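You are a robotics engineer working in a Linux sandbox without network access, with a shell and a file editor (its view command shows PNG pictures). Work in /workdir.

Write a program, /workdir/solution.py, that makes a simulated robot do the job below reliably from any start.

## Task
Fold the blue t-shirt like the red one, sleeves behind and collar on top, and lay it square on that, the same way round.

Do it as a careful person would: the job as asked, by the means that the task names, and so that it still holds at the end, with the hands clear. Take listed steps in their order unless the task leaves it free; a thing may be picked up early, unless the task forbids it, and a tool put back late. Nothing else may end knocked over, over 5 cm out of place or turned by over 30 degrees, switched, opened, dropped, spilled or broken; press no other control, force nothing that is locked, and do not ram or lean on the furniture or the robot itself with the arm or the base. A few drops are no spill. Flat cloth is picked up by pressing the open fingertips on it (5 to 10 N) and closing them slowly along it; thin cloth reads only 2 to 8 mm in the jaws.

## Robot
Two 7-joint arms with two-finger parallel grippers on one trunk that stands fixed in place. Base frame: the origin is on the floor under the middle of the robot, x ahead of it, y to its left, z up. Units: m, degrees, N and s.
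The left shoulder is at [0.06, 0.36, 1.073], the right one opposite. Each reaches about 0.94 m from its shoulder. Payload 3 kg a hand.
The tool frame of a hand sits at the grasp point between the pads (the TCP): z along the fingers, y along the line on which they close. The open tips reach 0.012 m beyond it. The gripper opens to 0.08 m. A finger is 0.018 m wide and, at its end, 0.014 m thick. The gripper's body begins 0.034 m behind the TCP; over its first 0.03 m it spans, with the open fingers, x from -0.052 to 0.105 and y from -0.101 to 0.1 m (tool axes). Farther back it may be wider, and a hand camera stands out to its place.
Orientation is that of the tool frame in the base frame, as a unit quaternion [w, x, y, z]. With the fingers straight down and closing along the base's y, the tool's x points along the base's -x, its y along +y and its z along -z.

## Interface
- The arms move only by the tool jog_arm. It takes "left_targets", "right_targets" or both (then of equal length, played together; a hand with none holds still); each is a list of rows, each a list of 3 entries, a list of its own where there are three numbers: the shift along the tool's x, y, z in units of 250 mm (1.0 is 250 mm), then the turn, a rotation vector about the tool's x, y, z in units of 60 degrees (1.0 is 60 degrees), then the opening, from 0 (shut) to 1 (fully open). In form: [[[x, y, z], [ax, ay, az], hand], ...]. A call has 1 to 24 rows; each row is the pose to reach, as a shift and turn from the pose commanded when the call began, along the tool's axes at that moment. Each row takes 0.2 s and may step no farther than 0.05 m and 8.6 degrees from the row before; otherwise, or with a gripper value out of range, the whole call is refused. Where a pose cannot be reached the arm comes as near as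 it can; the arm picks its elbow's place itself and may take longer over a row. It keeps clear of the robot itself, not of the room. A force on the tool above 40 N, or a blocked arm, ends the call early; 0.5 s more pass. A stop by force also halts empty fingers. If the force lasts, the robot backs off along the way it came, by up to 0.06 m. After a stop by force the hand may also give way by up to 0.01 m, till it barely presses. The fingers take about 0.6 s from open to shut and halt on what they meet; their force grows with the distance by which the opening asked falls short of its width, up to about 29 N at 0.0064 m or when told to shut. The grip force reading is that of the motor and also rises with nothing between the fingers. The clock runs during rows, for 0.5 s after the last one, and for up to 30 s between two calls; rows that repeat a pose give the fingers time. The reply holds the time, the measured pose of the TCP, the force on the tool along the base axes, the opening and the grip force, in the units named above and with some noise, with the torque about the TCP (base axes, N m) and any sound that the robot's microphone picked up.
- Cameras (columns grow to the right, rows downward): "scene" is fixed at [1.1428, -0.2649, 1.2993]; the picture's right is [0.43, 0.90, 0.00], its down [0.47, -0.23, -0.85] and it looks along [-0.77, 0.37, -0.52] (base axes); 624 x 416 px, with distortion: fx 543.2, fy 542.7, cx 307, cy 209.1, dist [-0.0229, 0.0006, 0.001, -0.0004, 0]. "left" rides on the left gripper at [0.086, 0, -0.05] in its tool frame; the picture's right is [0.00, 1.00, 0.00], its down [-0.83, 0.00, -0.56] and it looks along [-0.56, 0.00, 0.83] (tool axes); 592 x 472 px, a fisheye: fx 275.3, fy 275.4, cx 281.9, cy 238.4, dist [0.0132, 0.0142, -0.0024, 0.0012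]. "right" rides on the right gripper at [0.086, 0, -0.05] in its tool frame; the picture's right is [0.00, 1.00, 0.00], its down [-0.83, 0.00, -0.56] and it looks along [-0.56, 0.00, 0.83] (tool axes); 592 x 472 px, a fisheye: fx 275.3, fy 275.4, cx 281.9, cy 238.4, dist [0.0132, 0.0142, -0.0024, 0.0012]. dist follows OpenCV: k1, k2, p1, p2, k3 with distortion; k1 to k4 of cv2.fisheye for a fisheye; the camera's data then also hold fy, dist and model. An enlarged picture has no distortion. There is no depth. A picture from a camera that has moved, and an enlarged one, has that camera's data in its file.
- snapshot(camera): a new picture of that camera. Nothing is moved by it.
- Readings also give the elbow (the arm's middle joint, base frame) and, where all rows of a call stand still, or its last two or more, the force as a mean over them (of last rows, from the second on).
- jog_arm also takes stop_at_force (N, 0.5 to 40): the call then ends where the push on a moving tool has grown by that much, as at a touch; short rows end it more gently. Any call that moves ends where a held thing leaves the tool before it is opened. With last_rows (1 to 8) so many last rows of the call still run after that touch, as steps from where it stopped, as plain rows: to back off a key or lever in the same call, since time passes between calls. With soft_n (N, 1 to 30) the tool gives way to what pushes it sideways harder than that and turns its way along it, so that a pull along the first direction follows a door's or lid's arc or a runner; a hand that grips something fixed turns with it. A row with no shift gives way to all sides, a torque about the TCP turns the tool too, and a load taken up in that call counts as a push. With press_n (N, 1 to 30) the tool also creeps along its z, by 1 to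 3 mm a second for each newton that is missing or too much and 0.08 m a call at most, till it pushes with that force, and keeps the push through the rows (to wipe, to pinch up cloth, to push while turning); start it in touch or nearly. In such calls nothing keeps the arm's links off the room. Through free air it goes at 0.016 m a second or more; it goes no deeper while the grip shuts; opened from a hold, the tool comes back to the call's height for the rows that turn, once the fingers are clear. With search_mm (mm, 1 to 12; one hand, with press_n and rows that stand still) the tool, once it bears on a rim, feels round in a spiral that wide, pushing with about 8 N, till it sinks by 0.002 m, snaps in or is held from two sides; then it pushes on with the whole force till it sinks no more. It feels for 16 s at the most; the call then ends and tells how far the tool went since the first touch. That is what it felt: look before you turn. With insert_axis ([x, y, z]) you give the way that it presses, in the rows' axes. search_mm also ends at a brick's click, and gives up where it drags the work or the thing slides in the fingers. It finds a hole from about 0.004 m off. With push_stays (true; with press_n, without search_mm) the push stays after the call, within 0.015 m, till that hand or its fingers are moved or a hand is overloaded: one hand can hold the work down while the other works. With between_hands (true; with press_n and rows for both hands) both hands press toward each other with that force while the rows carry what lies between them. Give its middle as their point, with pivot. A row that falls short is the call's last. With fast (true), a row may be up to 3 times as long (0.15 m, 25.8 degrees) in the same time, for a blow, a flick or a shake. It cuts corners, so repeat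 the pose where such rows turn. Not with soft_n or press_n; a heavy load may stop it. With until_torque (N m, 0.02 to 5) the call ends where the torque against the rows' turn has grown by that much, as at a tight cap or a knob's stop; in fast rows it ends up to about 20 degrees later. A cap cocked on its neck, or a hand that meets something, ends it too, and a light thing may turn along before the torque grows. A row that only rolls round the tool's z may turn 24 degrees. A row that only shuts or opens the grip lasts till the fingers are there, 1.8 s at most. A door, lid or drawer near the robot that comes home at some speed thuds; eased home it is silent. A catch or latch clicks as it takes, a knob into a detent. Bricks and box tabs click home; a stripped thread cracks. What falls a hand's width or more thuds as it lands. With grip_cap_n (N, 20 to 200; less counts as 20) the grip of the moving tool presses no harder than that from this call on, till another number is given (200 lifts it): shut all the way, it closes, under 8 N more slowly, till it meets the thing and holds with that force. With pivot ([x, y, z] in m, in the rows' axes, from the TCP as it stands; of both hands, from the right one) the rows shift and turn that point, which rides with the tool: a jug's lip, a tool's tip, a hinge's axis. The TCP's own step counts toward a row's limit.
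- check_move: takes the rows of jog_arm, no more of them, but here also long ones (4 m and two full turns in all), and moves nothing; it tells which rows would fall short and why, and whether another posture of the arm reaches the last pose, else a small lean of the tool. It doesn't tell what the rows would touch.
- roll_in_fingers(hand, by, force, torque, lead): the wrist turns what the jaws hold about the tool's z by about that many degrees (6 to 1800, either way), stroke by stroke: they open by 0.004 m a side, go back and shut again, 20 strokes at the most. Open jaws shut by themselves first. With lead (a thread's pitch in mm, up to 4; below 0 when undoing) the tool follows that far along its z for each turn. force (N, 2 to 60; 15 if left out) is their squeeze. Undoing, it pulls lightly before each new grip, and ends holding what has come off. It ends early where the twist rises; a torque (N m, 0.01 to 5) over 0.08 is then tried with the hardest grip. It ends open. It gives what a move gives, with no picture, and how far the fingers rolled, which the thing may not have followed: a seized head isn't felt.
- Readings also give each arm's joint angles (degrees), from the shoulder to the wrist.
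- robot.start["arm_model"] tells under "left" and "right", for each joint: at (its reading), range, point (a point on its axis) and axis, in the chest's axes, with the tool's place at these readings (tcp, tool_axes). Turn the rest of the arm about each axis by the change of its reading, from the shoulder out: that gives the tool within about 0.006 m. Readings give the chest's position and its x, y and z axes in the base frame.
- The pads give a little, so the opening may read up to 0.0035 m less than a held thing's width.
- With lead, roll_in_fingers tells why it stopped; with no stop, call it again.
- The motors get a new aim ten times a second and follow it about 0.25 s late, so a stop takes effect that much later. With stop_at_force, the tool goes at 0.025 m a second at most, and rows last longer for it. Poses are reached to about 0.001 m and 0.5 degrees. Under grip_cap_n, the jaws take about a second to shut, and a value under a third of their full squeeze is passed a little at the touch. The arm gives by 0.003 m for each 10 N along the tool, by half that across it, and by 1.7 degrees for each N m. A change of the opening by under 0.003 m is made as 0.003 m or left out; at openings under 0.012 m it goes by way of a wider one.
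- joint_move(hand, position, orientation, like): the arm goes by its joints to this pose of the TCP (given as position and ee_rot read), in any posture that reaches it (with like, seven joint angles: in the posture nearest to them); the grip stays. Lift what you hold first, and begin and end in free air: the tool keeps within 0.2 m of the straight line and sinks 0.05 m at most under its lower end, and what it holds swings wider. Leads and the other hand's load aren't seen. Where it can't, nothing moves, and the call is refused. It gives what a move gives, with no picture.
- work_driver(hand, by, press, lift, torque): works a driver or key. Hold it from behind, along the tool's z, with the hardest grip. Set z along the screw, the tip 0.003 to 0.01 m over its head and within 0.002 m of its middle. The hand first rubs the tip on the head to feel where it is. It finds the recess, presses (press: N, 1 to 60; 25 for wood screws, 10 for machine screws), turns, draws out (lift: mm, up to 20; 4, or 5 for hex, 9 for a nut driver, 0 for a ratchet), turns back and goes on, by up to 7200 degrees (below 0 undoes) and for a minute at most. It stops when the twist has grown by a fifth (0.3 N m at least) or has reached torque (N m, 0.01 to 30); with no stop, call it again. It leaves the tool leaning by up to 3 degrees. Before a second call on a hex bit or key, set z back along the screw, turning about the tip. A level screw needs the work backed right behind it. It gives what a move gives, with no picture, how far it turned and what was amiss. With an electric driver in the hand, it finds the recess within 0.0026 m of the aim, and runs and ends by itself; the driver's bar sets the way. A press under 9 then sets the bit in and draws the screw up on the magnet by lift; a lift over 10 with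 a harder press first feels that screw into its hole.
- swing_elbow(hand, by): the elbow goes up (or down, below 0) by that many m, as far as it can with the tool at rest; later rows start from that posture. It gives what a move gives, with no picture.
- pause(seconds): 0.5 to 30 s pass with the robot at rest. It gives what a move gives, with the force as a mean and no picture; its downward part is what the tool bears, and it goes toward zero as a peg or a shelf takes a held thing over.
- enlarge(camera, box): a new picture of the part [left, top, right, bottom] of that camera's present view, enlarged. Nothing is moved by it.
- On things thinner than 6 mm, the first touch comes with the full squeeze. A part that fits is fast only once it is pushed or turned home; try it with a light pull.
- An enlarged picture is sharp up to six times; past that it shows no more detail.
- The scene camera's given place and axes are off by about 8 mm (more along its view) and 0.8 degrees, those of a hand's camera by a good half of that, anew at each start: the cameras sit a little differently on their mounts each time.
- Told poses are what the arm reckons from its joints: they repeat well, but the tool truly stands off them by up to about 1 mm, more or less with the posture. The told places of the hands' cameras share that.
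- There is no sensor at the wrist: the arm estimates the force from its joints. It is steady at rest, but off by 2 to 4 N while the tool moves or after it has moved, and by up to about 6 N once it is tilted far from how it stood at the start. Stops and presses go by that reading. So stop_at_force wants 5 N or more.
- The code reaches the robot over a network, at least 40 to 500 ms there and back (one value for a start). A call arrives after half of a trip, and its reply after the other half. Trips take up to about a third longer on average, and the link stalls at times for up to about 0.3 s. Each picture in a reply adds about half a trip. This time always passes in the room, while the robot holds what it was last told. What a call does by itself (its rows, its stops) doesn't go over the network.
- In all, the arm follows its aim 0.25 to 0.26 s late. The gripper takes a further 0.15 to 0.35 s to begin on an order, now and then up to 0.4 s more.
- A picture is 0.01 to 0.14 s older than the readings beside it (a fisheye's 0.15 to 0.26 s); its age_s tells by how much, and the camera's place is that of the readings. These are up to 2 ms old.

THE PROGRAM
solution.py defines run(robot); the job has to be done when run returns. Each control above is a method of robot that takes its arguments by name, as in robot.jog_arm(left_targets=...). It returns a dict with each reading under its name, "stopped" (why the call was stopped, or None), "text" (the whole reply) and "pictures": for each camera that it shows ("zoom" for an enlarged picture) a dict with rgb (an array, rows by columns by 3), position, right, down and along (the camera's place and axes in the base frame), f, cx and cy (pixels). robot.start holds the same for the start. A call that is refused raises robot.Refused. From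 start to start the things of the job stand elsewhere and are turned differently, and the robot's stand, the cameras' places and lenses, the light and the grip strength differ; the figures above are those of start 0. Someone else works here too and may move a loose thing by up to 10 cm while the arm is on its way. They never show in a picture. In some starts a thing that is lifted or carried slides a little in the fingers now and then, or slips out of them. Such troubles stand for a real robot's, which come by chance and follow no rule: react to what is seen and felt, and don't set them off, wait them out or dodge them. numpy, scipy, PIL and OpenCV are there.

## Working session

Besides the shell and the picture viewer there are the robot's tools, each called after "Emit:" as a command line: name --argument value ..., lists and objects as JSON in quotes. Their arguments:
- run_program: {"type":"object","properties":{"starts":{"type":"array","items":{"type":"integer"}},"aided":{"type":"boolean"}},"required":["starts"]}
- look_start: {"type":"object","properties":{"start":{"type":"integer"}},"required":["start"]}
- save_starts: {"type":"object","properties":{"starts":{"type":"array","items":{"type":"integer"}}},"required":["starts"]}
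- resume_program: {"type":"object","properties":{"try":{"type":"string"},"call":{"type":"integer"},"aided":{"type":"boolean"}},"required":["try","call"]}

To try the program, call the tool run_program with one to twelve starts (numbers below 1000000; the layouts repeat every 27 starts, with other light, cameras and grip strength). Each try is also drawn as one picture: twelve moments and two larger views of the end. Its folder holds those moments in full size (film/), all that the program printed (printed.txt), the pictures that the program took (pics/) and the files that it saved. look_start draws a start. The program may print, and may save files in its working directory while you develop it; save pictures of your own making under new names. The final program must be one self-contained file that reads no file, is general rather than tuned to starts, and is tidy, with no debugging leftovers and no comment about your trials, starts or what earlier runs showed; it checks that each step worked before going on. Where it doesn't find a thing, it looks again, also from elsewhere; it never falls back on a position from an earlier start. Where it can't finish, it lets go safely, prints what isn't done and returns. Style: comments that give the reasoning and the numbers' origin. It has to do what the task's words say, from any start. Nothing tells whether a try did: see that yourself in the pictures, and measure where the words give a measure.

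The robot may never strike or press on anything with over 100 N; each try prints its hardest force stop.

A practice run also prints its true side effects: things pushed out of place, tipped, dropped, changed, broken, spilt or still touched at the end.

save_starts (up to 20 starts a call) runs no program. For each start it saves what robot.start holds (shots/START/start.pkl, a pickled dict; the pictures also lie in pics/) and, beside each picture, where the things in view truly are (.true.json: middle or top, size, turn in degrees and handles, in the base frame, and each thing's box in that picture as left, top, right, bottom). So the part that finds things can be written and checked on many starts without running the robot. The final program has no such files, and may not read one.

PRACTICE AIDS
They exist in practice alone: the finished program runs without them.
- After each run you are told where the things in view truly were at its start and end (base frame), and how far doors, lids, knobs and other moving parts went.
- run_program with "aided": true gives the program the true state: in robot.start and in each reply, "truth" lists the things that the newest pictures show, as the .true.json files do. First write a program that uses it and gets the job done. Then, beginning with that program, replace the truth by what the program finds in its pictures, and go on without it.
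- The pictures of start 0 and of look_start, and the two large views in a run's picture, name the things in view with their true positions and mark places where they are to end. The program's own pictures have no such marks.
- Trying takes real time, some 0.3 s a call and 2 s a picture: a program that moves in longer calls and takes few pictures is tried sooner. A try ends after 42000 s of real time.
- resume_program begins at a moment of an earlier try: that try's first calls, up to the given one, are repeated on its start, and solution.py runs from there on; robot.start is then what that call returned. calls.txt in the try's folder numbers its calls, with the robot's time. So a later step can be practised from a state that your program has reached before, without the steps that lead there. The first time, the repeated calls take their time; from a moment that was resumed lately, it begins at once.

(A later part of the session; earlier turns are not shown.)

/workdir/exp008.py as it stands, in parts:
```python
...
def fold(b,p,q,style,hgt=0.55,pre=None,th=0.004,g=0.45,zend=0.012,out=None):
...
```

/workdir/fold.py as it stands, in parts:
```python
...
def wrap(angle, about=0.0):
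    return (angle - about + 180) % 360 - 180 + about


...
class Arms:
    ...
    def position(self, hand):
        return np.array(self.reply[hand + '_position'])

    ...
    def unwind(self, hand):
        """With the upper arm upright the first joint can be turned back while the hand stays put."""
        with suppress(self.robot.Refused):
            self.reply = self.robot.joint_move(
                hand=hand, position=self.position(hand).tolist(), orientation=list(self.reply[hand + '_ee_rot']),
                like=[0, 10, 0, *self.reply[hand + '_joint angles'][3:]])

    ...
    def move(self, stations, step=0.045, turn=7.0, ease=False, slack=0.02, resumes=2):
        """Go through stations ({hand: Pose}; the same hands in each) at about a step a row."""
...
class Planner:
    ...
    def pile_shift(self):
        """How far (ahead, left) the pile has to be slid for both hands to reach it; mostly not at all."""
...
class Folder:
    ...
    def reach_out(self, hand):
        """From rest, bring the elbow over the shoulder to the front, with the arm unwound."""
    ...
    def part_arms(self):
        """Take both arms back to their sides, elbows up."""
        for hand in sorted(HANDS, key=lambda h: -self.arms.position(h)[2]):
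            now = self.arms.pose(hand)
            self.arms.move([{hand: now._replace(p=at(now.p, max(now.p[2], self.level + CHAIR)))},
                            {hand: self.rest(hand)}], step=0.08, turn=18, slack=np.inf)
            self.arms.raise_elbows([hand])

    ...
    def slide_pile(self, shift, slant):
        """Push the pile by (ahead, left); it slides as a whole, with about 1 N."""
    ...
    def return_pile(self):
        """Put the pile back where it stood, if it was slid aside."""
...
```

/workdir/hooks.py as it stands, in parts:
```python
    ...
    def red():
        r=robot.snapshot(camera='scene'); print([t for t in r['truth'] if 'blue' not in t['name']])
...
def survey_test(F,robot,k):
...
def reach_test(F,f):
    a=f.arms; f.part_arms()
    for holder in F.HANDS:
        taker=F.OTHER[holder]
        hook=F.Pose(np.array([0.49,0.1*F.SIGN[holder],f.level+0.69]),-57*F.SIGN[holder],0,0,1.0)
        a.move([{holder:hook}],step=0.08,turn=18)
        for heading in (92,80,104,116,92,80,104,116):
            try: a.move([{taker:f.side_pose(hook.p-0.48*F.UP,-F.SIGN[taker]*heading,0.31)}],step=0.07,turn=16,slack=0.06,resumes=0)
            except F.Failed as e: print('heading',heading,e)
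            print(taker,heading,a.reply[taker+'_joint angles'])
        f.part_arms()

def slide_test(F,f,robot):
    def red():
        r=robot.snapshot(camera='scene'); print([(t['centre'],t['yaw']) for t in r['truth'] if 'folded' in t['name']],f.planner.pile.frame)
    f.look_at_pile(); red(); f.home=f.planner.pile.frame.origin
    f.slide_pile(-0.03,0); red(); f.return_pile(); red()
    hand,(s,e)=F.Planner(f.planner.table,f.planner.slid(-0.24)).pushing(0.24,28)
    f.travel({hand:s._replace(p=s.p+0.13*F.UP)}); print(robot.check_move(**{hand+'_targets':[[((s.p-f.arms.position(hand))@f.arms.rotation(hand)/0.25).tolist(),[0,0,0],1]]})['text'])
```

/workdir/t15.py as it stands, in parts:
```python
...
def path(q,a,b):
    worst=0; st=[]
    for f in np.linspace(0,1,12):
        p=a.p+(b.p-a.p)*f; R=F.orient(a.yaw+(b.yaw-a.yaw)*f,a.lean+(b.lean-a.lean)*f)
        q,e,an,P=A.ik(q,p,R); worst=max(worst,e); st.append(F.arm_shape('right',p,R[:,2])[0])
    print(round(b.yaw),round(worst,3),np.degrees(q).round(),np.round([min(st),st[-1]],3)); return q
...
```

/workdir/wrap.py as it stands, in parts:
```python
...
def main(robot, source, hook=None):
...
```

```bash
cd /workdir; sed -n 260,520p src/e_steps.py
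```

```text
        """After a mishap: set down whatever is held on a free part of the table, and clear the hands."""
        arms, planner = self.arms, self.planner
        if self.level is None:                # nothing has been approached yet
            return
        now = {h: arms.pose(h) for h in HANDS if arms.grip[h] == 0 and arms.width(h) >= HELD}
        if now and max(q.p[2] for q in now.values()) > self.level + 0.14:
            # One hand is enough for that; the shirt is left trailing from the corner that it holds.
            middle = self.places[1].world((0.11, 0))
            hand = min(now, key=lambda h: np.linalg.norm(middle - SHOULDER[h][:2]))
            arms.stay({OTHER[hand]: [1]})
            self.travel({OTHER[hand]: self.rest(OTHER[hand])})
            arms.raise_elbows()
            taken = [planner.pile.frame.origin] + [self.home] * (self.home is not None)
            self.shirt, self.lay = bare_spot(planner.table, taken, [hand]), None
            inward = unit(bearing(SHOULDER[hand][:2] - self.shirt))
            for p in (at(self.shirt - 0.07 * inward, self.level + 0.52), at(self.shirt + 0.12 * inward, self.level + 0.06)):
                pose = planner.postures(hand, p, easy_yaw(hand, p), 0, 0, False)[1][0]
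                arms.move([{hand: pose}], ease=True, slack=np.inf)
        arms.stay({h: [max(arms.grip[h], 0.5)] for h in HANDS})
        self.part_arms()

    # ------------------------------------------------------------ 1. spreading

    def find_shirt(self):
        """The outline of the shirt, however it lies."""
        for attempt in range(3):
            view = TopView(self.look(self.shirt, 0.48 if self.pinched else 0.36),
                           Frame(self.shirt, 0), self.level + LAYER, 0.4)
            if view.area(is_blue(view.rgb)) < 0.01:
                self.shirt = self.search(is_blue, 'blue')[:2]
                continue
            outline = shirt_shape(view)[1]
            seen_from, self.shirt = self.shirt, outline.mean(0)
            if np.linalg.norm(self.shirt - seen_from) < 0.05 or attempt == 2:
                return outline
        raise Failed('the blue shirt was not found')

    def take_cuff(self):
        """Pinch the corner that is most like a sleeve's tip; returns the hand that has it."""
        planner, pile = self.planner, self.planner.pile
        outline = self.find_shirt()
        # No deeper into a corner than 0.011: other folds may lie over the sleeve.
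        spots = [(misfit, at(spot, self.level + LAYER), inward) for misfit, tip, inward in find_corners(outline)
                 if pile.outside(spot := tip + 0.011 * unit(inward)) > 0.02 and planner.table.outside(spot, 0.08) < -0.01]
        # On the pile the fingers must keep away from the edges, or they take the red shirt along.
        on_pile = pile.outside(self.shirt) < -0.03
        spots += [(10 - 20 * on_pile, at(self.shirt, pile.top + 0.05), pile.frame.angle)]
        ways = []
        for misfit, spot, inward in spots:
            again = sum(np.linalg.norm(spot - before) < 0.015 for before in self.pinched)
            for hand in HANDS:
                # The shirt comes to lie front up if each hand has the sleeve of its own side.
                if self.lay:
                    wrong = (SIGN[hand] * self.lay[0].local(spot)[1] > 0) != self.lay[1]
                else:
                    wrong = hand == 'right'
                for turn in (0, 20, -20, 40, -40, 180):
                    cost, poses, _ = planner.postures(hand, spot + TIP * UP, inward + turn, 0, 0, True)
                    if cost[0] < 1.5:
                        ways.append((misfit + cost[0] + 2 * wrong + abs(turn) / 90 + 1.5 * again, hand, poses[0], spot))
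        if not ways:
            raise Failed('no corner of the shirt is in reach')
        _, hand, pose, spot = min(ways, key=lambda way: way[0])
        self.pinched.append(spot)
        self.take({hand: pose}, 0.6, outline if spot[2] < pile.top else None, 0.05)
        return hand

    def hang(self, holder):
        """Hold the shirt up, its lowest corner 0.18 over the table; returns the point that it hangs from."""
        arms = self.arms
        now = arms.pose(holder)
        hook = Pose(np.array([0.49, 0.1 * SIGN[holder], self.level + 0.69]), -57 * SIGN[holder], 0, 0, 0.0)
        straight_up = now._replace(p=at(now.p, max(now.p[2], self.level + 0.3)),
                                   yaw=now.yaw + wrap(hook.yaw - now.yaw) / 3)
        arms.move([{holder: straight_up}, {holder: hook}], ease=True)
        self.check_hold([holder])
        return arms.position(holder)

    def side_pose(self, tip, heading, distance):
        """A level hand, its camera below, that points at a tip from some distance."""
        return Pose(tip - at(distance * unit(heading), 0), heading, 88, 0, 1.0)

    def look_at_tips(self, taker, hook):
        """The lowest tip of the hanging shirt and, if it hangs by a sleeve, the other sleeve's tip (or None)."""
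        pics = []
        for heading in (92, 80, 104, 116):    # from rest, 80 first would bring the wrist too near the shoulder
            pose = self.side_pose(hook - 0.48 * UP, -SIGN[taker] * heading, 0.31)
            self.arms.move([{taker: pose}], step=0.07, turn=16, slack=0.06)
            pics.append(self.arms.picture(taker))
        tips = hanging_tips(pics, hook)
        print('tips', [((t - hook).round(3).tolist(), np.linalg.norm(t - hook).round(3).item()) for t in tips])
        # From a sleeve's tip the hem's far corner hangs lowest, and the other sleeve ends about 0.02 short
        # of it. From a corner of the hem, the second tip is the collar's, and ends 0.04 short.
        reach = [np.linalg.norm(tip - hook) for tip in tips]
        if len(tips) > 1 and reach[0] > FULL_DROP and reach[0] - reach[1] < 0.034:
            return tips[0], tips[1]
        return tips[0] if tips else None, None

    def turn_holder(self, holder, by):
        """Turn the hanging shirt, which follows to within 5 degrees; returns how far the wrist allowed."""
        now = self.arms.pose(holder)
        twist = wrap(now.yaw - easy_yaw(holder, now.p))
        by = np.clip(wrap(twist + by), 10 - WRIST_RANGE, WRIST_RANGE - 10) - twist
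        self.arms.move([{holder: now._replace(yaw=now.yaw + by)}], ease=True)
        return by

    def take_hanging_tip(self, holder, hook):
        """The free hand takes the other sleeve's tip, or else the lowest; returns whether it has the sleeve."""
        arms, taker, s = self.arms, OTHER[holder], SIGN[holder]
        turns = [40, -85, -45]                # the gap between sleeve and hem shows from few sides only
        misses = 0
        self.reach_out(taker)
        while misses < 3:
            lowest, sleeve = self.look_at_tips(taker, hook)
            if sleeve is None and turns and (lowest is None or np.linalg.norm(lowest - hook) > FULL_DROP):
                self.turn_holder(holder, s * turns.pop(0))
                continue
            if lowest is None:
                break
            tip = lowest
            if sleeve is not None:
                # Turn the sleeve towards the taker, so that the hem hangs behind it; after a miss more exactly so.
                by, leeway = wrap(-50 * s - bearing(sleeve - hook)), 50 - 25 * misses
                behind = wrap(-80 * s - bearing(sleeve - lowest), by)
                by = self.turn_holder(holder, np.clip(by, behind - leeway, behind + leeway))
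                tip = hook + Rotation.from_euler('z', by, degrees=True).apply(sleeve - hook)
            before, on = (self.side_pose(tip + 0.02 * UP, 100 * s, d) for d in (0.12, -0.011))
            arms.move([{taker: before}])
            arms.move([{taker: on}], step=0.03, slack=0.01)
            arms.stay({taker: [0]})
            alone = arms.width(taker) < TWO_PARTS
            if arms.width(taker) >= HELD and (alone or misses == 2):
                return sleeve is not None and alone
            misses += 1
            arms.stay({taker: [1]})
            arms.move([{taker: before}])
        raise Failed('no tip of the hanging shirt was caught')

    def swing_level(self, goal, span):
        """The taut, upright line between the hands swings level about its middle."""
        start = {h: self.arms.pose(h) for h in HANDS}
        swing = []
        for f in (0.25, 0.5, 0.75):
            places = {h: (1 - f) * start[h].p + f * goal[h].p for h in HANDS}
            half = places['left'] - places['right']
            half *= (span - 0.015) / 2 / np.linalg.norm(half)
            swing.append({h: Pose(sum(places.values()) / 2 + SIGN[h] * half, a.yaw + f * wrap(b.yaw - a.yaw),
                                  a.lean + f * (b.lean - a.lean), a.roll + f * (b.roll - a.roll), 0.0)
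                          for h, a, b in ((h, start[h], goal[h]) for h in HANDS)})
        self.arms.move(swing + [goal], ease=True)
        self.check_hold()

    def spread(self):
        """From a heap to the shirt lying front up."""
        arms = self.arms
        holder = self.take_cuff()
        for hand_overs in range(4):
            by_sleeves = self.take_hanging_tip(holder, self.hang(holder))
            # The shirt's weight keeps it taut between the hands, so their distance is the span to keep.
            span = np.linalg.norm(arms.position('left') - arms.position('right')) - 0.012
            if by_sleeves or hand_overs == 3:
                break
            # Hung by its lowest tip in turn, the shirt soon hangs by a sleeve.
            ends = np.array([[0.48, span / 2 - 0.02], [0.48, 0.02 - span / 2]])
            self.swing_level(self.planner.pair(ends, self.level + 0.6)[1], span)
            arms.stay({holder: [1]})
            arms.move([{holder: self.rest(holder)}], step=0.07, turn=16)
            arms.pause(1.5)                   # it swings
            holder = OTHER[holder]
        frame = self.places[0]
        stations = self.planner.spreading(frame, span)[1]
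        self.swing_level(stations[0], span)
        arms.move(stations[1:], slack=0.03)
        self.check_hold()
        self.release(0.5)
        self.shirt, self.lay = frame.world((-0.1, 0)), (frame.moved(-0.1), True)

    # ------------------------------------------------------------ 2. halving

    def halve(self):
        """From the spread shirt to the doubled one."""
        planner, guess = self.planner, self.lay[0]
        self.look_at_pile()
        frame, outline, printed = measure_spread(self.look(guess.origin), guess, planner.table)
        # The flap may hide the print; doubling tells, but is only worth the risk before any mishap.
        if not printed and len(self.pinched) > 1:
            raise FaceDown('the front of the spread shirt does not show')
        cost, station = planner.pinching(frame.world([(0, HALF_HOLD), (0, -HALF_HOLD)]))
        if cost > FEASIBLE:
            raise Failed('the middle of the spread shirt is out of reach')
        self.take(station, 0.42, outline)
        frame = self.places[1]
        stations = planner.halving(frame)[1]
        self.carry_and_lay(stations)
        self.arms.pause(1)
        self.arms.move(stations[1:], step=0.03)
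        self.release(0.3)
        self.shirt, self.lay = frame.world((0.11, 0)), (frame.moved(0.11), True)

    # ------------------------------------------------------------ 3. stacking

    def stack(self):
        """From the doubled shirt to the parcel on the pile."""
        arms, planner, guess = self.arms, self.planner, self.lay[0]
        self.look_at_pile()
        frame, length, outline = measure_halved(self.look(guess.origin), guess, planner.table)
        if (shift := planner.pile_shift()).any():
            if self.home is None:
                self.home = planner.pile.frame.origin
            self.slide_pile(shift, 0)
            self.look_at_pile()
        _, side, order, ends = planner.side_hold(frame, planner.stacking_costs())
        cost, station = planner.pinching(ends, 2)
        if cost > FEASIBLE:
            raise Failed('the side of the doubled shirt is out of reach')
        self.take(station, 0.65, outline, least=TWO_PARTS)     # both halves have to be in the jaws
        self.carry_and_lay(planner.stacking(side, order, length)[1])
        planner.pile = track_pile([arms.picture(h) for h in HANDS], planner.pile)
        stations = planner.stacking(side, order, length)[1]
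        arms.move(stations[:4], step=0.03)
        arms.move(stations[4:], step=0.03)
        self.release(0.35)
        self.shirt, self.lay = planner.pile.frame.origin, None

    def check(self):
        self.shirt = self.planner.pile.frame.origin
        if measure_parcel(self.look(self.shirt), self.planner.pile) > 1:
            raise Failed('the parcel is not neat')


def run(robot):
    folder = Folder(robot)
    steps = [folder.survey, folder.spread, folder.halve, folder.stack, folder.return_pile, folder.check]
    stage = 0
    for _ in range(ATTEMPTS):
        try:
            while stage < len(steps):
                steps[stage]()
                stage += 1
            print('The blue shirt lies folded on the red one.')
            return
        except (Failed, ValueError, IndexError) as trouble:    # the last two: a picture that makes no sense
            print(f'Mishap in the step "{steps[stage].__name__}": {trouble}.')
            if isinstance(trouble, FaceDown):
                folder.lay = folder.lay[0], False
            # However the shirt lies now, spreading it again makes a clean beginning.
            stage = stage if isinstance(trouble, Moved) else min(stage, 1)
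            with suppress(Failed, robot.Refused):
                folder.put_down()
                if stage == 1:
                    folder.return_pile()
    print('Not done: the blue shirt does not lie neatly folded on the red one.')
```

```bash
cd /workdir; sed -n 1,250p src/b_vision.py
```

```text
# ---------------------------------------------------------------- pictures

def project(pic, points):
    """Pixel columns and rows of points, and whether the camera has them in free view."""
    d = points - pic['position']
    x, y, z = d @ pic['right'], d @ pic['down'], d @ pic['along']
    k = pic['dist']
    if pic.get('model') == 'fisheye':
        r = np.hypot(x, y) + 1e-9
        t = np.arctan2(r, z)
        seen = t < 1.02                       # the lens's image circle
        g = t * (1 + k[0] * t**2 + k[1] * t**4 + k[2] * t**6 + k[3] * t**8) / r
        u, v = x * g, y * g
    else:
        u, v = x / np.maximum(z, 0.02), y / np.maximum(z, 0.02)
        r2 = u * u + v * v
        seen = (z > 0.02) & (r2 < 1.2)
        g = 1 + k[0] * r2 + k[1] * r2**2 + k[4] * r2**3
        u, v = (u * g + 2 * k[2] * u * v + k[3] * (r2 + 2 * u * u),
                v * g + k[2] * (r2 + 2 * v * v) + 2 * k[3] * u * v)
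    col, row = pic['cx'] + pic['f'] * u, pic['cy'] + pic.get('fy', pic['f']) * v
    rows, cols = pic['rgb'].shape[:2]
    seen &= (col > 0) & (col < cols - 1) & (row > 0) & (row < rows - 1)
    if 'tool' in pic:
        # Where does the line of sight cross the plane of the fingers' near faces?
        tcp, rot, width = pic['tool']
        eye, ray = (pic['position'] - tcp) @ rot, d @ rot
        s = (0.012 - eye[0]) / np.minimum(ray[..., 0], -1e-6)
        side, depth = np.abs(eye[1] + s * ray[..., 1]), eye[2] + s * ray[..., 2]
        seen &= (depth > -0.02) & ~((depth < TIP + 0.008) & (side > width / 2 - 0.012))
    return col, row, seen


def sample(pic, points):
    """The picture's colours at a grid of points; black where they can't be seen."""
    col, row, seen = project(pic, points)
    rgb = cv2.remap(pic['rgb'], col.astype('f4'), row.astype('f4'), cv2.INTER_LINEAR)
    rgb[~seen] = 0
    return rgb, seen


def camera_axes(pic):
    return np.array([pic['right'], pic['down'], pic['along']])


def remounted(pic, error):
    """The picture with its camera shifted (error[:3]) and turned (error[3:], radians) in its own axes."""
    axes = camera_axes(pic)
    right, down, along = Rotation.from_rotvec(error[3:]).as_matrix().T @ axes
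    return dict(pic, position=pic['position'] + error[:3] @ axes, right=right, down=down, along=along)


def landmarks(pic):
    """Lines of sight (in the camera's axes) and descriptors of a hand camera's view of the room."""
    points, marks = cv2.SIFT_create(1500, contrastThreshold=0.02).detectAndCompute(
        cv2.cvtColor(pic['rgb'], cv2.COLOR_RGB2GRAY), None)
    if len(points) < 10:
        return np.zeros((0, 3)), None
    lens = np.array([[pic['f'], 0, pic['cx']], [0, pic['fy'], pic['cy']], [0, 0, 1]])
    pixels = np.array([[p.pt for p in points]]) - 0.25         # SIFT's enlarged first octave adds this
    rays = np.c_[cv2.fisheye.undistortPoints(pixels, lens, np.array(pic['dist']))[0], np.ones(len(points))]
    rays /= np.linalg.norm(rays, axis=1, keepdims=True)
    free = project(pic, pic['position'] + rays @ camera_axes(pic))[2]
    return rays[free], marks[free]


def mount_error(pics):
    """How a hand's camera is off its told place, from pictures of the room at rest.

    Two lines of sight to the same landmark must cross; the error is fitted so that they do.
    """
    views = [(pic, *landmarks(pic)) for pic in pics]
    pairs = []
    for (p, rays_p, marks_p), (q, rays_q, marks_q) in combinations([v for v in views if len(v[1]) >= 10], 2):
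        matches = [a for a, b in cv2.BFMatcher().knnMatch(marks_p, marks_q, k=2) if a.distance < 0.75 * b.distance]
        pairs.append((p, q, rays_p[[m.queryIdx for m in matches]], rays_q[[m.trainIdx for m in matches]]))

    def misses(error):
        angles = [np.zeros(0)]
        for p, q, a, b in pairs:
            p, q = remounted(p, error), remounted(q, error)
            base, a, b = q['position'] - p['position'], a @ camera_axes(p), b @ camera_axes(q)
            normals = np.c_[np.cross(base, a), np.cross(base, b)]
            angles.append((normals[:, :3] * b).sum(1) / (np.linalg.norm(normals, axis=1) + 1e-9))
        return np.concatenate(angles)

    error, usual = np.zeros(6), np.repeat([0.005, 0.01], 3)    # the mounts' stated scatter
    likely = np.abs(misses(error)) < 0.05
    for noise in (0.01, 0.003, 0.0015):                        # down to 0.4 pixels
        error = least_squares(lambda e: np.r_[misses(e)[likely] / noise, e / usual], error,
                              loss='cauchy', x_scale=0.005).x
    return error if (np.abs(error) < 4 * usual).all() else np.zeros(6)


def channels(rgb):
    # Ratios of channels hold in any light; the 8 keeps dark grain from making colours.
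    return np.moveaxis(rgb.astype('f4') + 8, -1, 0)


def is_blue(rgb):
    r, g, b = channels(rgb)
    return (b > 1.25 * r) & (b > 1.05 * g)


def is_red(rgb):
    r, g, b = channels(rgb)
    return (r > 1.5 * g) & (b > 0.75 * g)


def disc_kernel(radius):
    return cv2.getStructuringElement(cv2.MORPH_ELLIPSE, (2 * radius + 1,) * 2)


def grown(mask, radius):
    return cv2.dilate(mask.astype('u1'), disc_kernel(radius)) > 0


def shrunk(mask, radius):
    return cv2.erode(mask.astype('u1'), disc_kernel(radius)) > 0


def opened(mask, radius):
    """The mask without its specks and threads."""
    return grown(shrunk(mask, radius), radius)


def main_blob(mask, close=2):
    """The largest patch of a mask with its holes filled, and its outline."""
    mask = opened(shrunk(grown(mask, close), close), 1).astype('u1')
    outlines, _ = cv2.findContours(mask, cv2.RETR_EXTERNAL, cv2.CHAIN_APPROX_NONE)
    if not outlines:
        raise Failed('the shirt is not in the picture')
    outline = max(outlines, key=cv2.contourArea)
    blob = cv2.drawContours(np.zeros_like(mask), [outline], -1, 1, -1)
    return blob > 0, outline[:, 0]


class TopView:
    """A picture redrawn as a map of the level plane at height z around a frame."""

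    def __init__(self, pic, frame, z, half, step=0.001):
        self.frame, self.step = frame, step
        ticks = np.arange(-half, half, step)
        self.local = np.stack(np.meshgrid(ticks, ticks), -1)
        self.xy = frame.world(self.local)
        self.rgb, self.seen = sample(pic, np.dstack([self.xy, np.full(self.xy.shape[:2], z)]))

    def blob(self, mask):
        """The main patch of a mask, and its outline in the base frame."""
        blob, outline = main_blob(mask)
        return blob, self.xy[outline[:, 1], outline[:, 0]]

    def area(self, mask):
        return mask.sum() * self.step**2


def locate(pics, colour, heights, near=None):
    """The hand-sized patch of a colour on which two or more cameras agree, or None."""
    best, place = 0.25, None
    for z in heights:
        views = [TopView(p, Frame(np.array([0.6, 0.0]), 0), z, 0.9, 0.01) for p in pics]
        votes = sum(colour(v.rgb) * 1.0 for v in views)
        against = sum((v.seen & ~colour(v.rgb)) * 1.0 for v in views)
        score = cv2.GaussianBlur(np.clip(votes - 1, 0, 2) - 0.5 * (votes > 0) * (against > 0), (0, 0), 6)
        xy = views[0].xy
        if near is not None:
            score *= np.linalg.norm(xy - near[:2], axis=-1) < 0.55
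        i = np.unravel_index(score.argmax(), score.shape)
        if score[i] > best:
            best, place = score[i], at(xy[i], z)
    return place


def best_rectangle(score):
    """Angle, centre and half sides (in cells) of the rectangle round the middle with the highest sum."""
    mid, best = len(score) // 2, None
    for angle in np.arange(-45, 45, 1.0):
        turned = cv2.warpAffine(score, cv2.getRotationMatrix2D((mid, mid), angle, 1), score.shape)
        lo, hi = np.full(2, mid - 15), np.full(2, mid + 15)
        for axis in (0, 1) * 3:               # move each pair of sides to its best place in turn
            band = turned[lo[1]:hi[1]].sum(0) if axis == 0 else turned[:, lo[0]:hi[0]].sum(1)
            total = np.r_[0, np.cumsum(band)]
            lo[axis], hi[axis] = total[:mid].argmin(), mid + total[mid:].argmax()
        value = total[hi[1]] - total[lo[1]]
        if best is None or value > best[0]:
            best = value, angle, (lo + hi - 1) / 2 - mid, (hi - lo) / 2
    return best[1:]


def find_table(pics, z, things):
    """The table top: a rectangle round the things, coloured unlike what lies beyond it.

    Floor and wood are alike, and differ from camera to camera, so each picture's own colours
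    within and beyond the rectangle are counted, and the rectangle is fitted to them anew.
    """
    frame, step = Frame(np.mean(things, 0), 0), 0.005
    views = [TopView(p, frame, z, 0.9, step) for p in pics]
    xy = views[0].xy
    near = np.min([np.linalg.norm(xy - t, axis=-1) for t in things], 0)
    # The pile may lie at the very edge; only the stretch between the things is sure to be table.
    between = Frame(frame.origin, bearing(things[0] - things[1]))
    within = Slab(between, np.array([np.linalg.norm(things[0] - things[1]) / 2, 0.13]), z).outside(xy) < 0
    beyond = near > 0.5
    for _ in range(4):
        score = np.full(near.shape, -0.05, 'f4')
        for view in views:
            cloth = grown(is_red(view.rgb) | is_blue(view.rgb), 5) & (near < 0.22)
            seen = shrunk(view.seen, 2) & ~cloth
            r, g, b = np.log(channels(cv2.blur(view.rgb, (3, 3))))
            tone = np.clip(np.dstack([(r - g) * 50 + 8, (g - b) * 25 + 8, g * 8 - 16]), 0, 31).astype(int)
            odds = []
            for part in (within, beyond):
                counts = np.histogramdd(tone[part & seen], [np.arange(33)] * 3)[0]
                counts = gaussian_filter(counts, (0.7, 0.7, 1.5)) / max(counts.sum(), 1)
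                odds.append(np.log(counts[tuple(np.moveaxis(tone, -1, 0))] + 1e-4))
            score += seen * np.clip(odds[0] - odds[1] - 0.5, -1.5, 1) + 0.5 * cloth
        angle, centre, half = best_rectangle(score)
        table = Slab(Frame(frame.origin, angle).moved(*centre * step), half * step, z)
        within, beyond = table.outside(xy) < -0.02, table.outside(xy) > 0.02
    return table._replace(half=table.half - 0.006)             # its rim shows too


def edge_line(outline, frame, side, start, end):
    """Offset (at ahead = 0) and slope of a shape's left (+1) or right (-1) edge over a stretch."""
    p = frame.local(outline)
    cuts = np.arange(start, end, 0.004)
    rim = [(a, side * (side * p[m, 1]).max()) for a in cuts if (m := np.abs(p[:, 0] - a) < 0.002).any()]
    if len(rim) < 0.7 * len(cuts):
        raise Failed('an edge of the shirt is missing')
    a, b = np.array(rim).T
    i, j = np.triu_indices(len(a), len(a) // 4)
    slope = np.median((b[j] - b[i]) / (a[j] - a[i]))     # medians pass over folds and sleeves
    return float(np.median(b - slope * a)), float(slope)


def find_pile(pic, near, top):
    """The red shirt's rectangle, 'ahead' towards its collar."""
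    # Its edges are rounded: the outline lies 15 mm below the top.
    view = TopView(pic, Frame(near[:2], 0), top - 0.015, 0.24)
    blob, outline = view.blob(is_red(view.rgb))
    centre, size, angle = cv2.minAreaRect(outline.astype('f4'))
    if not 0.14 < min(size) <= max(size) < 0.3 or view.area(blob) < 0.8 * size[0] * size[1]:
        raise Failed('the red shirt is not in full view')
    frame = Frame(np.array(centre), angle + 90 * (size[1] > size[0]))
    # The fold is a full straight edge; of the collar only two points reach the rectangle's end.
    ahead = frame.local(view.xy[blob])[:, 0]
    if (ahead > max(size) / 2 - 0.015).sum() > (ahead < 0.015 - max(size) / 2).sum():
        frame = frame.moved(0, turn=180)
    (left, a), (right, b) = (edge_line(outline, frame, s, -0.08, 0.08) for s in (1, -1))
```

```bash
cd /workdir; sed -n 250,480p src/b_vision.py; cat sm.sh lg.sh dev.py
```

```text
    (left, a), (right, b) = (edge_line(outline, frame, s, -0.08, 0.08) for s in (1, -1))
    frame = frame.moved(0, (left + right) / 2, np.degrees((a + b) / 2))
    return Slab(frame._replace(angle=wrap(frame.angle)), np.array([max(size), left - right]) / 2, top)


def shirt_shape(view):
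    """The blue shirt with its print: mask, outline, and the print's middle or None."""
    blue = is_blue(view.rgb)
    r, g, b = channels(view.rgb)
    # The print lies within the shirt's hull. It is much more saturated than wood,
    # except in an overexposed picture, where it still makes a hole in the blue.
    cloth, rim = main_blob(blue, 4)
    within = cv2.fillConvexPoly(np.zeros(blue.shape, 'u1'), cv2.convexHull(rim), 1) > 0
    around = view.seen & ~within & ~is_red(view.rgb)
    orange = opened(within & (r > 1.05 * g) & (b / r < np.where(cloth, 0.95, 0.72) * np.median((b / r)[around])), 3)
    leaf = within & (g > 1.1 * r)
    blob, outline = view.blob(blue | leaf | grown(orange, 4) & within)
    if view.area(orange) < 0.3 * np.pi / 4 * DISC**2:
        return blob, outline, None
    return blob, outline, fit_disc(view, orange)


def fit_disc(view, orange):
    """Middle of the print, of which a part may be folded away."""
    rim = view.blob(orange)[1]
    centre = rim.mean(0)
    for tolerance in (0.02, 0.01, 0.006, 0.004, 0.004):
        d = rim - centre
        r = np.linalg.norm(d, axis=1)
        on = r > np.percentile(r, 75) - tolerance      # a cut-off side lies inside the circle
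        # The last row holds the radius loosely to the known one.
        terms = np.r_[np.c_[d[on] / r[on, None], np.ones(on.sum())], [[0, 0, 4]]]
        centre = centre + np.linalg.lstsq(terms, np.r_[r[on], 4 * DISC / 2], rcond=None)[0][:2]
    return centre


def find_corners(outline):
    """Corners of a lying shirt as (misfit, tip, direction into the cloth), likely cuff tips first."""
    if cv2.contourArea(outline.astype('f4'), True) < 0:
        outline = outline[::-1]
    arm = 16                                  # outline points lie about 1 mm apart
    back, on = outline - np.roll(outline, arm, 0), np.roll(outline, -arm, 0) - outline
    turn = wrap(np.degrees(np.arctan2(on[:, 1], on[:, 0]) - np.arctan2(back[:, 1], back[:, 0])))
    turn = gaussian_filter(turn, 1.5, mode='wrap')
    corners = np.flatnonzero((turn > 45) & (turn == maximum_filter(turn, 2 * arm, mode='wrap')))
    middle = outline.mean(0)
    reach = np.linalg.norm(outline - middle, axis=1)
    found = []
    for n, i in enumerate(corners):
        # A cuff is a straight edge of known length between two square corners.
        # The sleeve slants down, so its tip is the corner farther from the middle.
        misfit = 8 - 10 * reach[i]
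        for j, way in ((corners[(n + 1) % len(corners)], 1), (corners[n - 1], -1)):
            if reach[j] < reach[i]:
                edge = outline[(i + way * np.arange(way * (j - i) % len(outline))) % len(outline)]
                chord = outline[j] - outline[i]
                bulge = np.abs((edge - outline[i]) @ unit(bearing(chord) + 90)).max()
                misfit = min(misfit, abs(np.linalg.norm(chord) - CUFF) / 0.01 + bulge / 0.005
                             + (abs(turn[i] - 85) + abs(turn[j] - 85)) / 45)
        found.append((misfit, outline[i], bearing(on[i] - back[i])))
    return sorted(found, key=lambda corner: corner[0])


def measure_spread(pic, guess, table):
    """Frame of the spread shirt, its origin on the line to lift it by; its outline; whether the print shows."""
    view = TopView(pic, guess, table.top + LAYER, 0.34)
    _, outline, disc = shirt_shape(view)
    # The side seams run straight from the armpits, just below the print, to the table's edge.
    frame = guess.moved(0.03) if disc is None else Frame(disc, guess.angle)
    sides, armpits, rim = [], [], frame.local(outline)
    for side in (1, -1):
        ends = [e for e in np.arange(-0.08, -0.16, -0.005)
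                if table.outside(frame.world((e, side * BODY / 2))) < 0]
        offset, slope = edge_line(outline, frame, side, min(ends, default=-0.08), -0.03)
        sleeve = (side * (rim[:, 1] - offset - slope * rim[:, 0]) > 0.02) & (rim[:, 0] > -0.08)
        sides.append((offset, slope))
        armpits.append(rim[sleeve, 0].min(initial=1))
    (left, a), (right, b) = sides
    width = left - right - CREASE * (a - b)
    if abs(width - BODY) > 0.03 or abs(left + right) / 2 > 0.03 or abs(a - b) > 0.25 or max(armpits) > 0.08:
        raise Failed('the spread shirt does not lie flat')
    # The part above the sleeves' tips lies folded back, under the shirt or else over the print.
    if disc is None:
        frame = frame.moved(np.mean(armpits) + 0.006, (left + right) / 2, np.degrees((a + b) / 2))
    else:
        frame = frame.moved(0, (left + right) / 4, np.degrees((a + b) / 2))
    # Unfolded, the shoulders are 0.133 above the print where the hands go; keep the jaws clear of that flap.
    rim = frame.local(outline)
    top = min(rim[np.abs(rim[:, 1] - y) < 0.005, 0].max(initial=0) for y in (HALF_HOLD, -HALF_HOLD))
    return frame.moved(-np.clip(0.133 - 2 * top + 0.027, CREASE, CREASE + 0.01)), outline, disc is not None


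def find_neck(view, blob, guess):
    """Lowest point of the collar's seam, a dark arc, within 0.05 of a guess.

    The view must have the shirt's axes and a step of 1 mm.
    """
    shade = cv2.GaussianBlur(np.log(view.rgb.astype('f4').sum(-1) + 24), (0, 0), 1.2)
    groove = np.minimum(cv2.morphologyEx(shade, cv2.MORPH_BLACKHAT, disc_kernel(5)), 0.08)
    groove *= shrunk(blob, 3)
    arc = np.zeros((141, 141), 'f4')          # the lowest 40 mm of the seam, which is 100 mm wide there
    cv2.ellipse(arc, (70 + 72, 70), (72, 56), 0, 117, 243, 1.0, 2)
    arc = cv2.GaussianBlur(arc, (0, 0), 1.5) - cv2.GaussianBlur(arc, (0, 0), 7)
    match = cv2.filter2D(groove, -1, arc / np.abs(arc).sum())
    match *= np.linalg.norm(view.xy - guess, axis=-1) < 0.05
    if match.max() < 0.009:                   # the seam gives about 0.02
        raise Failed('the collar does not show')
    return view.xy[np.unravel_index(match.argmax(), match.shape)]


def measure_halved(pic, guess, table):
    """Frame of the doubled shirt, its origin in the middle of the fold, its length and outline."""
    view = TopView(pic, guess, table.top + 2 * LAYER, 0.36)
    blob, outline, disc = shirt_shape(view)
    if disc is None:
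        raise FaceDown('the front of the doubled shirt does not show')
    back, slope = edge_line(outline, Frame(disc, guess.angle + 90), 1, -0.13, 0.13)
    frame = Frame(disc, guess.angle).moved(-back, 0, np.degrees(slope))
    neck = frame.local(find_neck(view, blob, frame.world((back + NECK, 0))))
    rim = frame.local(outline)
    length = rim[np.abs(rim[:, 1]) < 0.1, 0].max()
    widths = [edge_line(outline, frame, side, 0.02, 0.14)[0] for side in (1, -1)]
    print(f'doubled: {length:.3f} long, fold {back:.3f} below the print, collar at {neck.round(3)}')
    if abs(back - CREASE - 0.003) > 0.017 or length > 0.25 or abs(neck[1]) > 0.022 or np.abs(widths).min() < 0.125:
        raise Failed('the doubled shirt is askew')
    # The top half's centre line runs through print and collar; go half way from the fold's normal to it.
    return frame.moved(0, 0, np.degrees(neck[1] / NECK) / 2), length, outline


def measure_parcel(pic, pile):
    """How far the parcel is from neat: the worst of its faults, as a share of what the task allows."""
    view = TopView(pic, pile.frame, pile.top + 0.02, 0.3)
    blob, outline, _ = shirt_shape(view)
    neck = pile.frame.local(find_neck(view, blob, pile.frame.world((pile.half[0] - 0.07, 0))))
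    rim = pile.frame.local(outline)
    low, high = rim.min(0), rim.max(0)
    edges = np.r_[low + pile.half, high - pile.half]
    size = high - low - 2 * pile.half
    # Whatever reaches beyond the straight run of a side or of the fold sticks out.
    out = []
    for turn, axis in ((0, 0), (180, 0), (90, 1)):
        frame = pile.frame.moved(0, 0, turn)
        offset, slope = edge_line(outline, frame, 1, 0.03 - pile.half[axis], pile.half[axis] - 0.03)
        p = frame.local(outline)
        out.append((p[:, 1] - offset - slope * p[:, 0]).max())
    filled = view.area(blob) / np.prod(high - low)
    off_centre = neck[1] - (low[1] + high[1]) / 2
    print(f'parcel: edges off by {edges.round(3)}, size by {size.round(3)}, collar by {off_centre:.3f},'
          f' sticks out by {max(out):.3f}, fills {filled:.2f} of its rectangle')
    return max(np.abs(np.r_[edges, size, off_centre]).max() / 0.025, max(out) / 0.015, (1 - filled) / 0.22)


def lies_as_before(pic, outline, z, spot, radius):
    """Whether the shirt around a spot still has the outline that was measured."""
    view = TopView(pic, Frame(spot, 0), z, radius, 0.002)
    cells = np.round((outline - view.xy[0, 0]) / view.step).astype('i4')
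    was = cv2.fillPoly(np.zeros(view.seen.shape, 'u1'), [cells], 1)
    now = is_blue(view.rgb)
    gone, come = view.seen & ~now & shrunk(was, 6), now & ~grown(was, 6)
    # The print isn't blue: allow for its area where the view is large enough to hold it.
    allowed = 0.04 * view.area(view.seen)
    return view.area(come) < allowed and view.area(gone) < allowed + 1.3 * DISC**2 * (radius > 0.1)


def track_pile(pics, pile):
    """The pile's place from pictures in which the hanging shirt hides part of it."""
    def fit(turn):
        views = [TopView(p, pile.frame.moved(0, 0, turn), pile.top - 0.015, 0.3, 0.003) for p in pics]
        # Red counts for the pile and bright table against it; cloth and shade tell nothing.
        score = sum(is_red(v.rgb) * 1.0 - (v.seen & ~is_red(v.rgb) & (v.rgb[..., 0] > 1.1 * v.rgb[..., 2]))
                    for v in views)
        box = tuple(int(n) | 1 for n in 2 * pile.half / 0.003)
        sums = cv2.blur(score.astype('f4'), box)
        i = np.unravel_index(sums.argmax(), sums.shape)
        return sums[i], turn, views[0].xy[i], sums[len(sums) // 2, len(sums) // 2]
    best, turn, centre, _ = max((fit(t) for t in range(-24, 25, 2)), key=lambda f: f[0])
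    if np.linalg.norm(centre - pile.frame.origin) < 0.018 or fit(0)[3] > 0.85 * best or best < 0.3:
        return pile
    print('the pile has been moved')
    return pile._replace(frame=Frame(centre, pile.frame.angle + turn))


def lowest_tips(pic, hook):
    """Directions from the camera to the tips along the lower edge of a shirt that hangs from a point."""
    across = at(unit(bearing(hook - pic['position']) + 90), 0)
    lateral, drop = np.arange(-0.2, 0.2, 0.002), np.arange(0.08, 0.6, 0.002)
    rgb, seen = sample(pic, hook + lateral[None, :, None] * across - drop[:, None, None] * UP)
    r, g, b = channels(rgb)
    # On its shady side the cloth is dark, and its rim as grey as the walls. Black things
    # in the room are so too: grey counts only within 0.01 of what is plainly blue.
    room = seen & (g > np.percentile(g[seen], 50)) & (g < 255) & (b < 1.5 * r)
    dark = seen & (r < 0.5 * np.percentile(r[seen], 75))
    blueness = cv2.blur(b, (3, 3)) / cv2.blur(r, (3, 3)) / np.median((b / r)[room])
    core = opened(dark & (blueness > 1.15), 1) | opened(seen & (blueness > 1.55), 2)
    blob, _ = main_blob(core | dark & (blueness > 0.93) & grown(core, 5), close=1)
    depth = np.where(blob, drop[:, None], 0).max(0)
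    tips = []
    for i in find_peaks(gaussian_filter(depth, 0.7), height=0.2, prominence=0.005, distance=10)[0]:
        near = (np.abs(lateral - lateral[i]) < 0.014) & (np.abs(depth - depth[i]) < 0.004)
        ray = hook + lateral[near].mean() * across - depth[near].max() * UP - pic['position']
        tips.append(ray / np.linalg.norm(ray))
    return tips


def crossing(lines):
    """The point nearest to lines of sight (eye, direction), and the farthest that one of them passes from it."""
    across = np.array([np.eye(3) - np.outer(ray, ray) for _, ray in lines])
    eyes = np.array([eye for eye, _ in lines])
    point = np.linalg.lstsq(across.sum(0), np.einsum('nij,nj->i', across, eyes), rcond=None)[0]
    return point, np.linalg.norm(np.einsum('nij,nj->ni', across, point - eyes), axis=1).max()


def hanging_tips(pics, hook):
    """The tips of a hanging shirt on which several pictures agree, from the lowest up."""
    sights = [[None] + [(pic['position'], ray) for ray in lowest_tips(pic, hook)] for pic in pics]
    found = []
    for choice in product(*sights):
        lines = [line for line in choice if line]
        if len(lines) >= 2:
            point, miss = crossing(lines)
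            if miss < 0.003 * len(lines) and np.linalg.norm((point - hook)[:2]) < 0.14 and hook[2] - point[2] < 0.54:
                found.append((miss - len(lines), point, {id(line) for line in lines}))
    tips, used = [], set()
    for _, point, lines in sorted(found, key=lambda f: f[0]):
        if not lines & used and all(np.linalg.norm(point - tip) > 0.03 for tip in tips):
            tips.append(point)
            used |= lines
    return sorted(tips, key=lambda tip: tip[2])
#!/bin/bash
for d in runs/$1_*; do echo "== ${d#runs/} $(grep '^[0-9]* \[' $d/log.txt | tail -1 | cut -d' ' -f1-3)"; grep -v "pics/" $d/log.txt | grep -v "^[0-9]* \[" | cut -c1-250; grep '!!' $d/log.txt | sed 's/ l\[.*w[0-9.]* e\[[^]]*\]//' | cut -c1-300; done
#!/bin/bash
# lg.sh run start [from] [to]
sed -n "${3:-1},${4:-999}p" runs/$1_start$2*/log.txt | sed 's/ e\[[^]]*\]//g; s/spread>//; s/take_other_cuff/toc/; s/look_at_tips/lat/; s/>picture//; s/>move//; s/, /,/g' | cut -c1-${W:-220}
import glob, json, pickle, numpy as np, cv2, importlib, os
def build():
    open('/workdir/fold.py','w').write(''.join(open(f).read() for f in sorted(glob.glob('/workdir/src/*.py'))).rstrip()+'\n')
build()
import fold as F
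from lib0 import load as load0
import mont
def load(f):
    p=load0(f)
    if p.get('model')=='fisheye':
        # tool pose from the camera pose
        C=np.array([p['right'],p['down'],p['along']]).T; c=np.array([[0,1,0],[-0.829,0,-0.559],[-0.559,0,0.829]]).T
        R=C@c.T; p['tool']=(p['position']-R@[0.086,0,-0.05],R,0.08)
    return p
def pix(view,xy):
    l=(view.frame.local(xy)-view.local[0,0])/view.step; return np.round(l).astype('i4')
def rect(s): return s.frame.world(np.array([[1,1],[1,-1],[-1,-1],[-1,1]])*s.half)
def show(view,polys=(),pts=(),text=''):
    a=view.rgb[...,::-1].copy()
    for p,c in polys: cv2.polylines(a,[pix(view,p)],True,c,1)
    for p,c in pts: cv2.circle(a,tuple(int(x) for x in pix(view,p)),4,c,1)
    a=np.ascontiguousarray(a.transpose(1,0,2)[::-1,::-1])
    cv2.putText(a,text,(3,14),0,0.45,(255,255,255),3); cv2.putText(a,text,(3,14),0,0.45,(0,0,0),1); return a
def truth(k):
    T={}
    for f in glob.glob(f'/workdir/shots/{k%27}/**/*.true.json',recursive=True):
        for t in json.load(open(f))['things']: T[t['name']]=t
    return T['blue t-shirt'],T['folded red t-shirt']
```

```bash
cd /workdir; python3 - <<'E'
s=open('hooks.py').read()
s=s.replace("""        a.move([{holder:hook}],step=0.08,turn=18)
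        for heading""","""        a.move([{holder:hook}],step=0.08,turn=18)
        f.reach_out(taker)
        for heading""")
s=s.replace("""        f.part_arms()

def slide_test""","""        f.part_arms()
    for h in F.HANDS:
        f.reach_out(h); print('before',a.reply[h+'_joint angles']); a.unwind(h); print('after',a.reply[h+'_joint angles'],a.reply['text'][:300])
        try:
            a.reply=a.robot.joint_move(hand=h,position=a.position(h).tolist(),orientation=list(a.reply[h+'_ee_rot']),like=[0,10,0,*a.reply[h+'_joint angles'][3:]])
        except a.robot.Refused as e: print('refused',e)
        f.part_arms()

def slide_test""")
s=s[:s.index("    f.slide_pile(-0.03,0)")]+"""    sh=f.planner.pile_shift(); print('shift',sh)
    f.slide_pile(np.array([-0.01,-0.04]),0); red(); f.return_pile(); red()
"""
open('hooks.py','w').write(s)
E
cat > solution.py <<'E'
import sys
sys.path.insert(0,'/workdir')
import wrap, hooks
def hook(F,robot,k):
    f=hooks.survey_test(F,robot,k)
    hooks.reach_test(F,f)
    if k%27==7: hooks.slide_test(F,f,robot)
    return True
def run(robot): wrap.main(robot,open('/workdir/fold.py').read(),hook)
E
python3 -c "import dev"
```

```text
(no output)
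```

Emit:
run_program --starts '[115,116]' --aided true

```text
start 115: the program ran to its end; ended at 158 s after 110 calls; force stops 0; side effects: none; picture: runs/024_start115/film.png
truly, at the start (base frame, m): blue t-shirt middle [0.717, 0.09, 0.752], its own corners (two of the hem, then the upper outer ends) [[0.67, 0.06, 0.733], [0.72, 0.097, 0.732], [0.758, 0.034, 0.731], [0.658, 0.198, 0.732]], the middle of its top edge [0.758, 0.131, 0.732], 22% lying open; folded red t-shirt middle [0.781, 0.405, 0.761], turned -97.0 degrees; folded white t-shirt middle [0.787, 0.399, 0.74], turned -98.0 degrees
truly, at the end (base frame, m): blue t-shirt middle [0.717, 0.091, 0.751], its own corners (two of the hem, then the upper outer ends) [[0.67, 0.06, 0.733], [0.72, 0.097, 0.732], [0.758, 0.034, 0.731], [0.658, 0.198, 0.732]], the middle of its top edge [0.758, 0.131, 0.732], 21% lying open; folded red t-shirt middle [0.772, 0.406, 0.761], turned -95.0 degrees; folded white t-shirt middle [0.779, 0.403, 0.74], turned -96.0 degrees

start 116: the program ran to its end; ended at 159 s after 91 calls; force stops 0; side effects: none; picture: runs/024_start116/film.png
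truly, at the start (base frame, m): blue t-shirt middle [0.661, 0.014, 0.752], its own corners (two of the hem, then the upper outer ends) [[0.662, -0.041, 0.733], [0.657, 0.021, 0.732], [0.73, 0.02, 0.731], [0.538, 0.02, 0.732]], the middle of its top edge [0.647, 0.071, 0.732], 22% lying open; folded red t-shirt middle [0.512, 0.266, 0.761], turned -65.0 degrees; folded white t-shirt middle [0.516, 0.269, 0.74], turned -66.0 degrees
truly, at the end (base frame, m): blue t-shirt middle [0.661, 0.014, 0.752], its own corners (two of the hem, then the upper outer ends) [[0.662, -0.041, 0.733], [0.657, 0.021, 0.732], [0.73, 0.02, 0.731], [0.538, 0.02, 0.732]], the middle of its top edge [0.647, 0.071, 0.732], 22% lying open
```

```bash
cd /workdir; ./sm.sh 024; grep -n "reach_out\|unwind" runs/024_start116/log.txt | cut -c1-260 | head -30
```

```text
== 024_start115 108 [219] t=150.3
mounts [[3.9, -0.2, -4.5, -0.09, 0.03, 0.4], [-4.5, 0.9, 2.6, -0.46, 0.24, 0.2]]
right 92 [4.5, 19.7, -12.4, 136.1, 82.8, 95.4, -156.8]
right 80 [4.8, 8.3, -12.1, 154.8, 92.7, 88.9, -162.8]
right 104 [3.1, 32.0, -9.5, 115.1, 75.1, 102.9, -149.3]
right 116 [4.1, 45.5, -8.7, 91.1, 71.4, 111.5, -142.3]
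right 92 [3.9, 19.4, -11.5, 136.5, 82.7, 94.9, -156.2]
right 80 [3.9, 8.3, -11.4, 155.0, 92.7, 89.0, -163.1]
right 104 [4.3, 31.7, -11.0, 115.6, 75.8, 103.2, -149.7]
right 116 [3.4, 45.6, -7.7, 90.9, 70.6, 111.1, -141.6]
left 92 [12.4, 20.7, -20.2, 136.1, 84.3, 97.9, -156.4]
left 80 [13.1, 8.7, -20.5, 154.7, 92.9, 90.2, -162.7]
left 104 [11.7, 32.9, -19.2, 115.0, 78.0, 106.7, -150.2]
left 116 [9.0, 46.4, -15.1, 90.9, 75.0, 114.6, -143.1]
left 92 [13.3, 20.2, -21.0, 136.7, 84.5, 97.8, -156.9]
left 80 [13.8, 8.9, -21.4, 154.7, 92.8, 90.6, -162.6]
left 104 [11.8, 32.8, -19.1, 115.1, 77.8, 106.7, -150.3]
left 116 [9.0, 46.3, -15.0, 91.1, 75.2, 114.4, -143.1]
before [-23.9, -0.5, 17.4, 120.8, 0.0, 59.4, -6.4]
after [-23.9, -0.5, 17.4, 120.8, 0.0, 59.4, -6.4] t: 107.3
left_position: [0.5985, 0.4216, 1.0608]
left_ee_rot: [0.003, -0.001, 1.0, 0.002]
left_force: [-0.5, -0.3, 0.0]
left_ft_torque: [-0.11, -0.36, -0.27]
left_width: 0.0801
left_gripper_force: 0.1
left_joint angles: [-23.9, -0.5, 17.4, 120.8, 0.0, 59.4, -6.4]
left_elbow: [0.1389, 0.368, 1.39]
ri
before [-31.5, -0.3, 25.0, 120.3, 0.2, 59.9, -6.4]
after [-31.5, -0.3, 24.9, 120.3, 0.2, 59.9, -6.4] t: 117.9
left_position: [0.363, 0.5716, 1.0901]
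left_ee_rot: [0.0, 0.0, 1.0, 0.001]
left_force: [0.2, -0.2, 1.1]
left_ft_torque: [0.1, -0.11, -0.22]
left_width: 0.0801
left_gripper_force: 0.1
left_joint angles: [-33.0, -32.8, -1.8, 147.6, -1.1, 65.1, -34.0]
left_elbow: [-0.0269, 0.307, 1.3831]
right
[([0.78, 0.405, 0.761], -97.0), ([0.787, 0.399, 0.74], -98.0)] Frame(origin=array([0.78019168, 0.40398423]), angle=np.float64(-5.893332529906502))
shift [-0.055 -0.22 ]
[([0.776, 0.359, 0.74], -99.0), ([0.769, 0.366, 0.761], -98.0)] Frame(origin=array([0.76616352, 0.36529426]), angle=np.float64(-5.893332529906502))
[([0.772, 0.406, 0.761], -95.0), ([0.779, 0.403, 0.74], -96.0)] Frame(origin=array([0.77156829, 0.40532957]), angle=np.float64(-3.80635653027457))
95 [144] t=130.4 travel>move n4F  !! left hand out of reach, approached as far as the arm can: row 4 (row 4: the arm is stretched; short by 0.011 m and 1.0 degrees)
== 024_start116 91 [157] t=158.5
mounts [[-0.1, -0.1, -9.5, -0.05, 0.27, -0.27], [0.3, 2.8, -4.8, 0.03, 0.35, 0.02]]
right 92 [8.7, 20.3, -16.5, 136.1, 83.4, 96.9, -156.6]
right 80 [9.2, 8.3, -16.7, 155.1, 93.0, 89.6, -163.0]
right 104 [8.6, 32.3, -15.4, 115.2, 76.6, 104.8, -149.9]
right 116 [6.4, 45.9, -11.6, 91.1, 73.0, 113.1, -142.4]
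right 92 [9.0, 20.2, -16.8, 135.9, 83.5, 97.0, -156.6]
right 80 [9.6, 8.3, -16.8, 155.1, 93.3, 89.4, -162.7]
right 104 [6.9, 31.8, -13.9, 115.7, 76.3, 104.3, -150.2]
right 116 [6.6, 46.0, -11.6, 90.8, 73.0, 112.9, -142.1]
left 92 [2.5, 19.4, -10.6, 136.5, 82.4, 95.2, -156.6]
left 80 [3.0, 8.0, -10.3, 155.0, 92.6, 88.4, -162.6]
left 104 [1.7, 31.6, -7.9, 115.5, 74.6, 102.2, -149.7]
left 116 [2.7, 45.0, -6.8, 91.4, 70.2, 110.3, -141.6]
left 92 [1.6, 19.8, -9.2, 135.9, 82.2, 94.8, -155.8]
left 80 [1.7, 8.3, -9.0, 155.0, 92.9, 88.6, -163.4]
left 104 [2.7, 31.3, -9.2, 115.9, 74.9, 102.6, -149.8]
left 116 [2.1, 45.4, -5.9, 91.0, 69.9, 110.5, -141.5]
before [-31.3, -0.7, 24.6, 120.8, 0.5, 59.6, -6.9]
after [-31.3, -0.6, 24.6, 120.7, 0.4, 59.7, -6.9] t: 138.1
left_position: [0.5981, 0.422, 1.0615]
left_ee_rot: [0.002, 0.0, 1.0, -0.001]
left_force: [-0.5, 0.4, 0.2]
left_ft_torque: [-0.08, -0.09, -0.09]
left_width: 0.08
left_gripper_force: 0.0
left_joint angles: [-31.3, -0.6, 24.6, 120.7, 0.4, 59.7, -6.9]
left_elbow: [0.1391, 0.368, 1.3899]
right_
before [-28.4, 0.0, 21.9, 120.2, 0.2, 60.0, -6.5]
after [-28.4, 0.0, 21.9, 120.2, 0.2, 60.0, -6.5] t: 151.4
left_position: [0.3628, 0.5718, 1.0904]
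left_ee_rot: [0.002, 0.0, 1.0, -0.001]
left_force: [0.1, -1.3, -0.2]
left_ft_torque: [0.22, -0.2, 0.01]
left_width: 0.08
left_gripper_force: 0.0
left_joint angles: [-40.4, -33.0, 4.8, 147.6, 3.1, 65.2, -37.7]
left_elbow: [-0.0141, 0.288, 1.383]
right_
```

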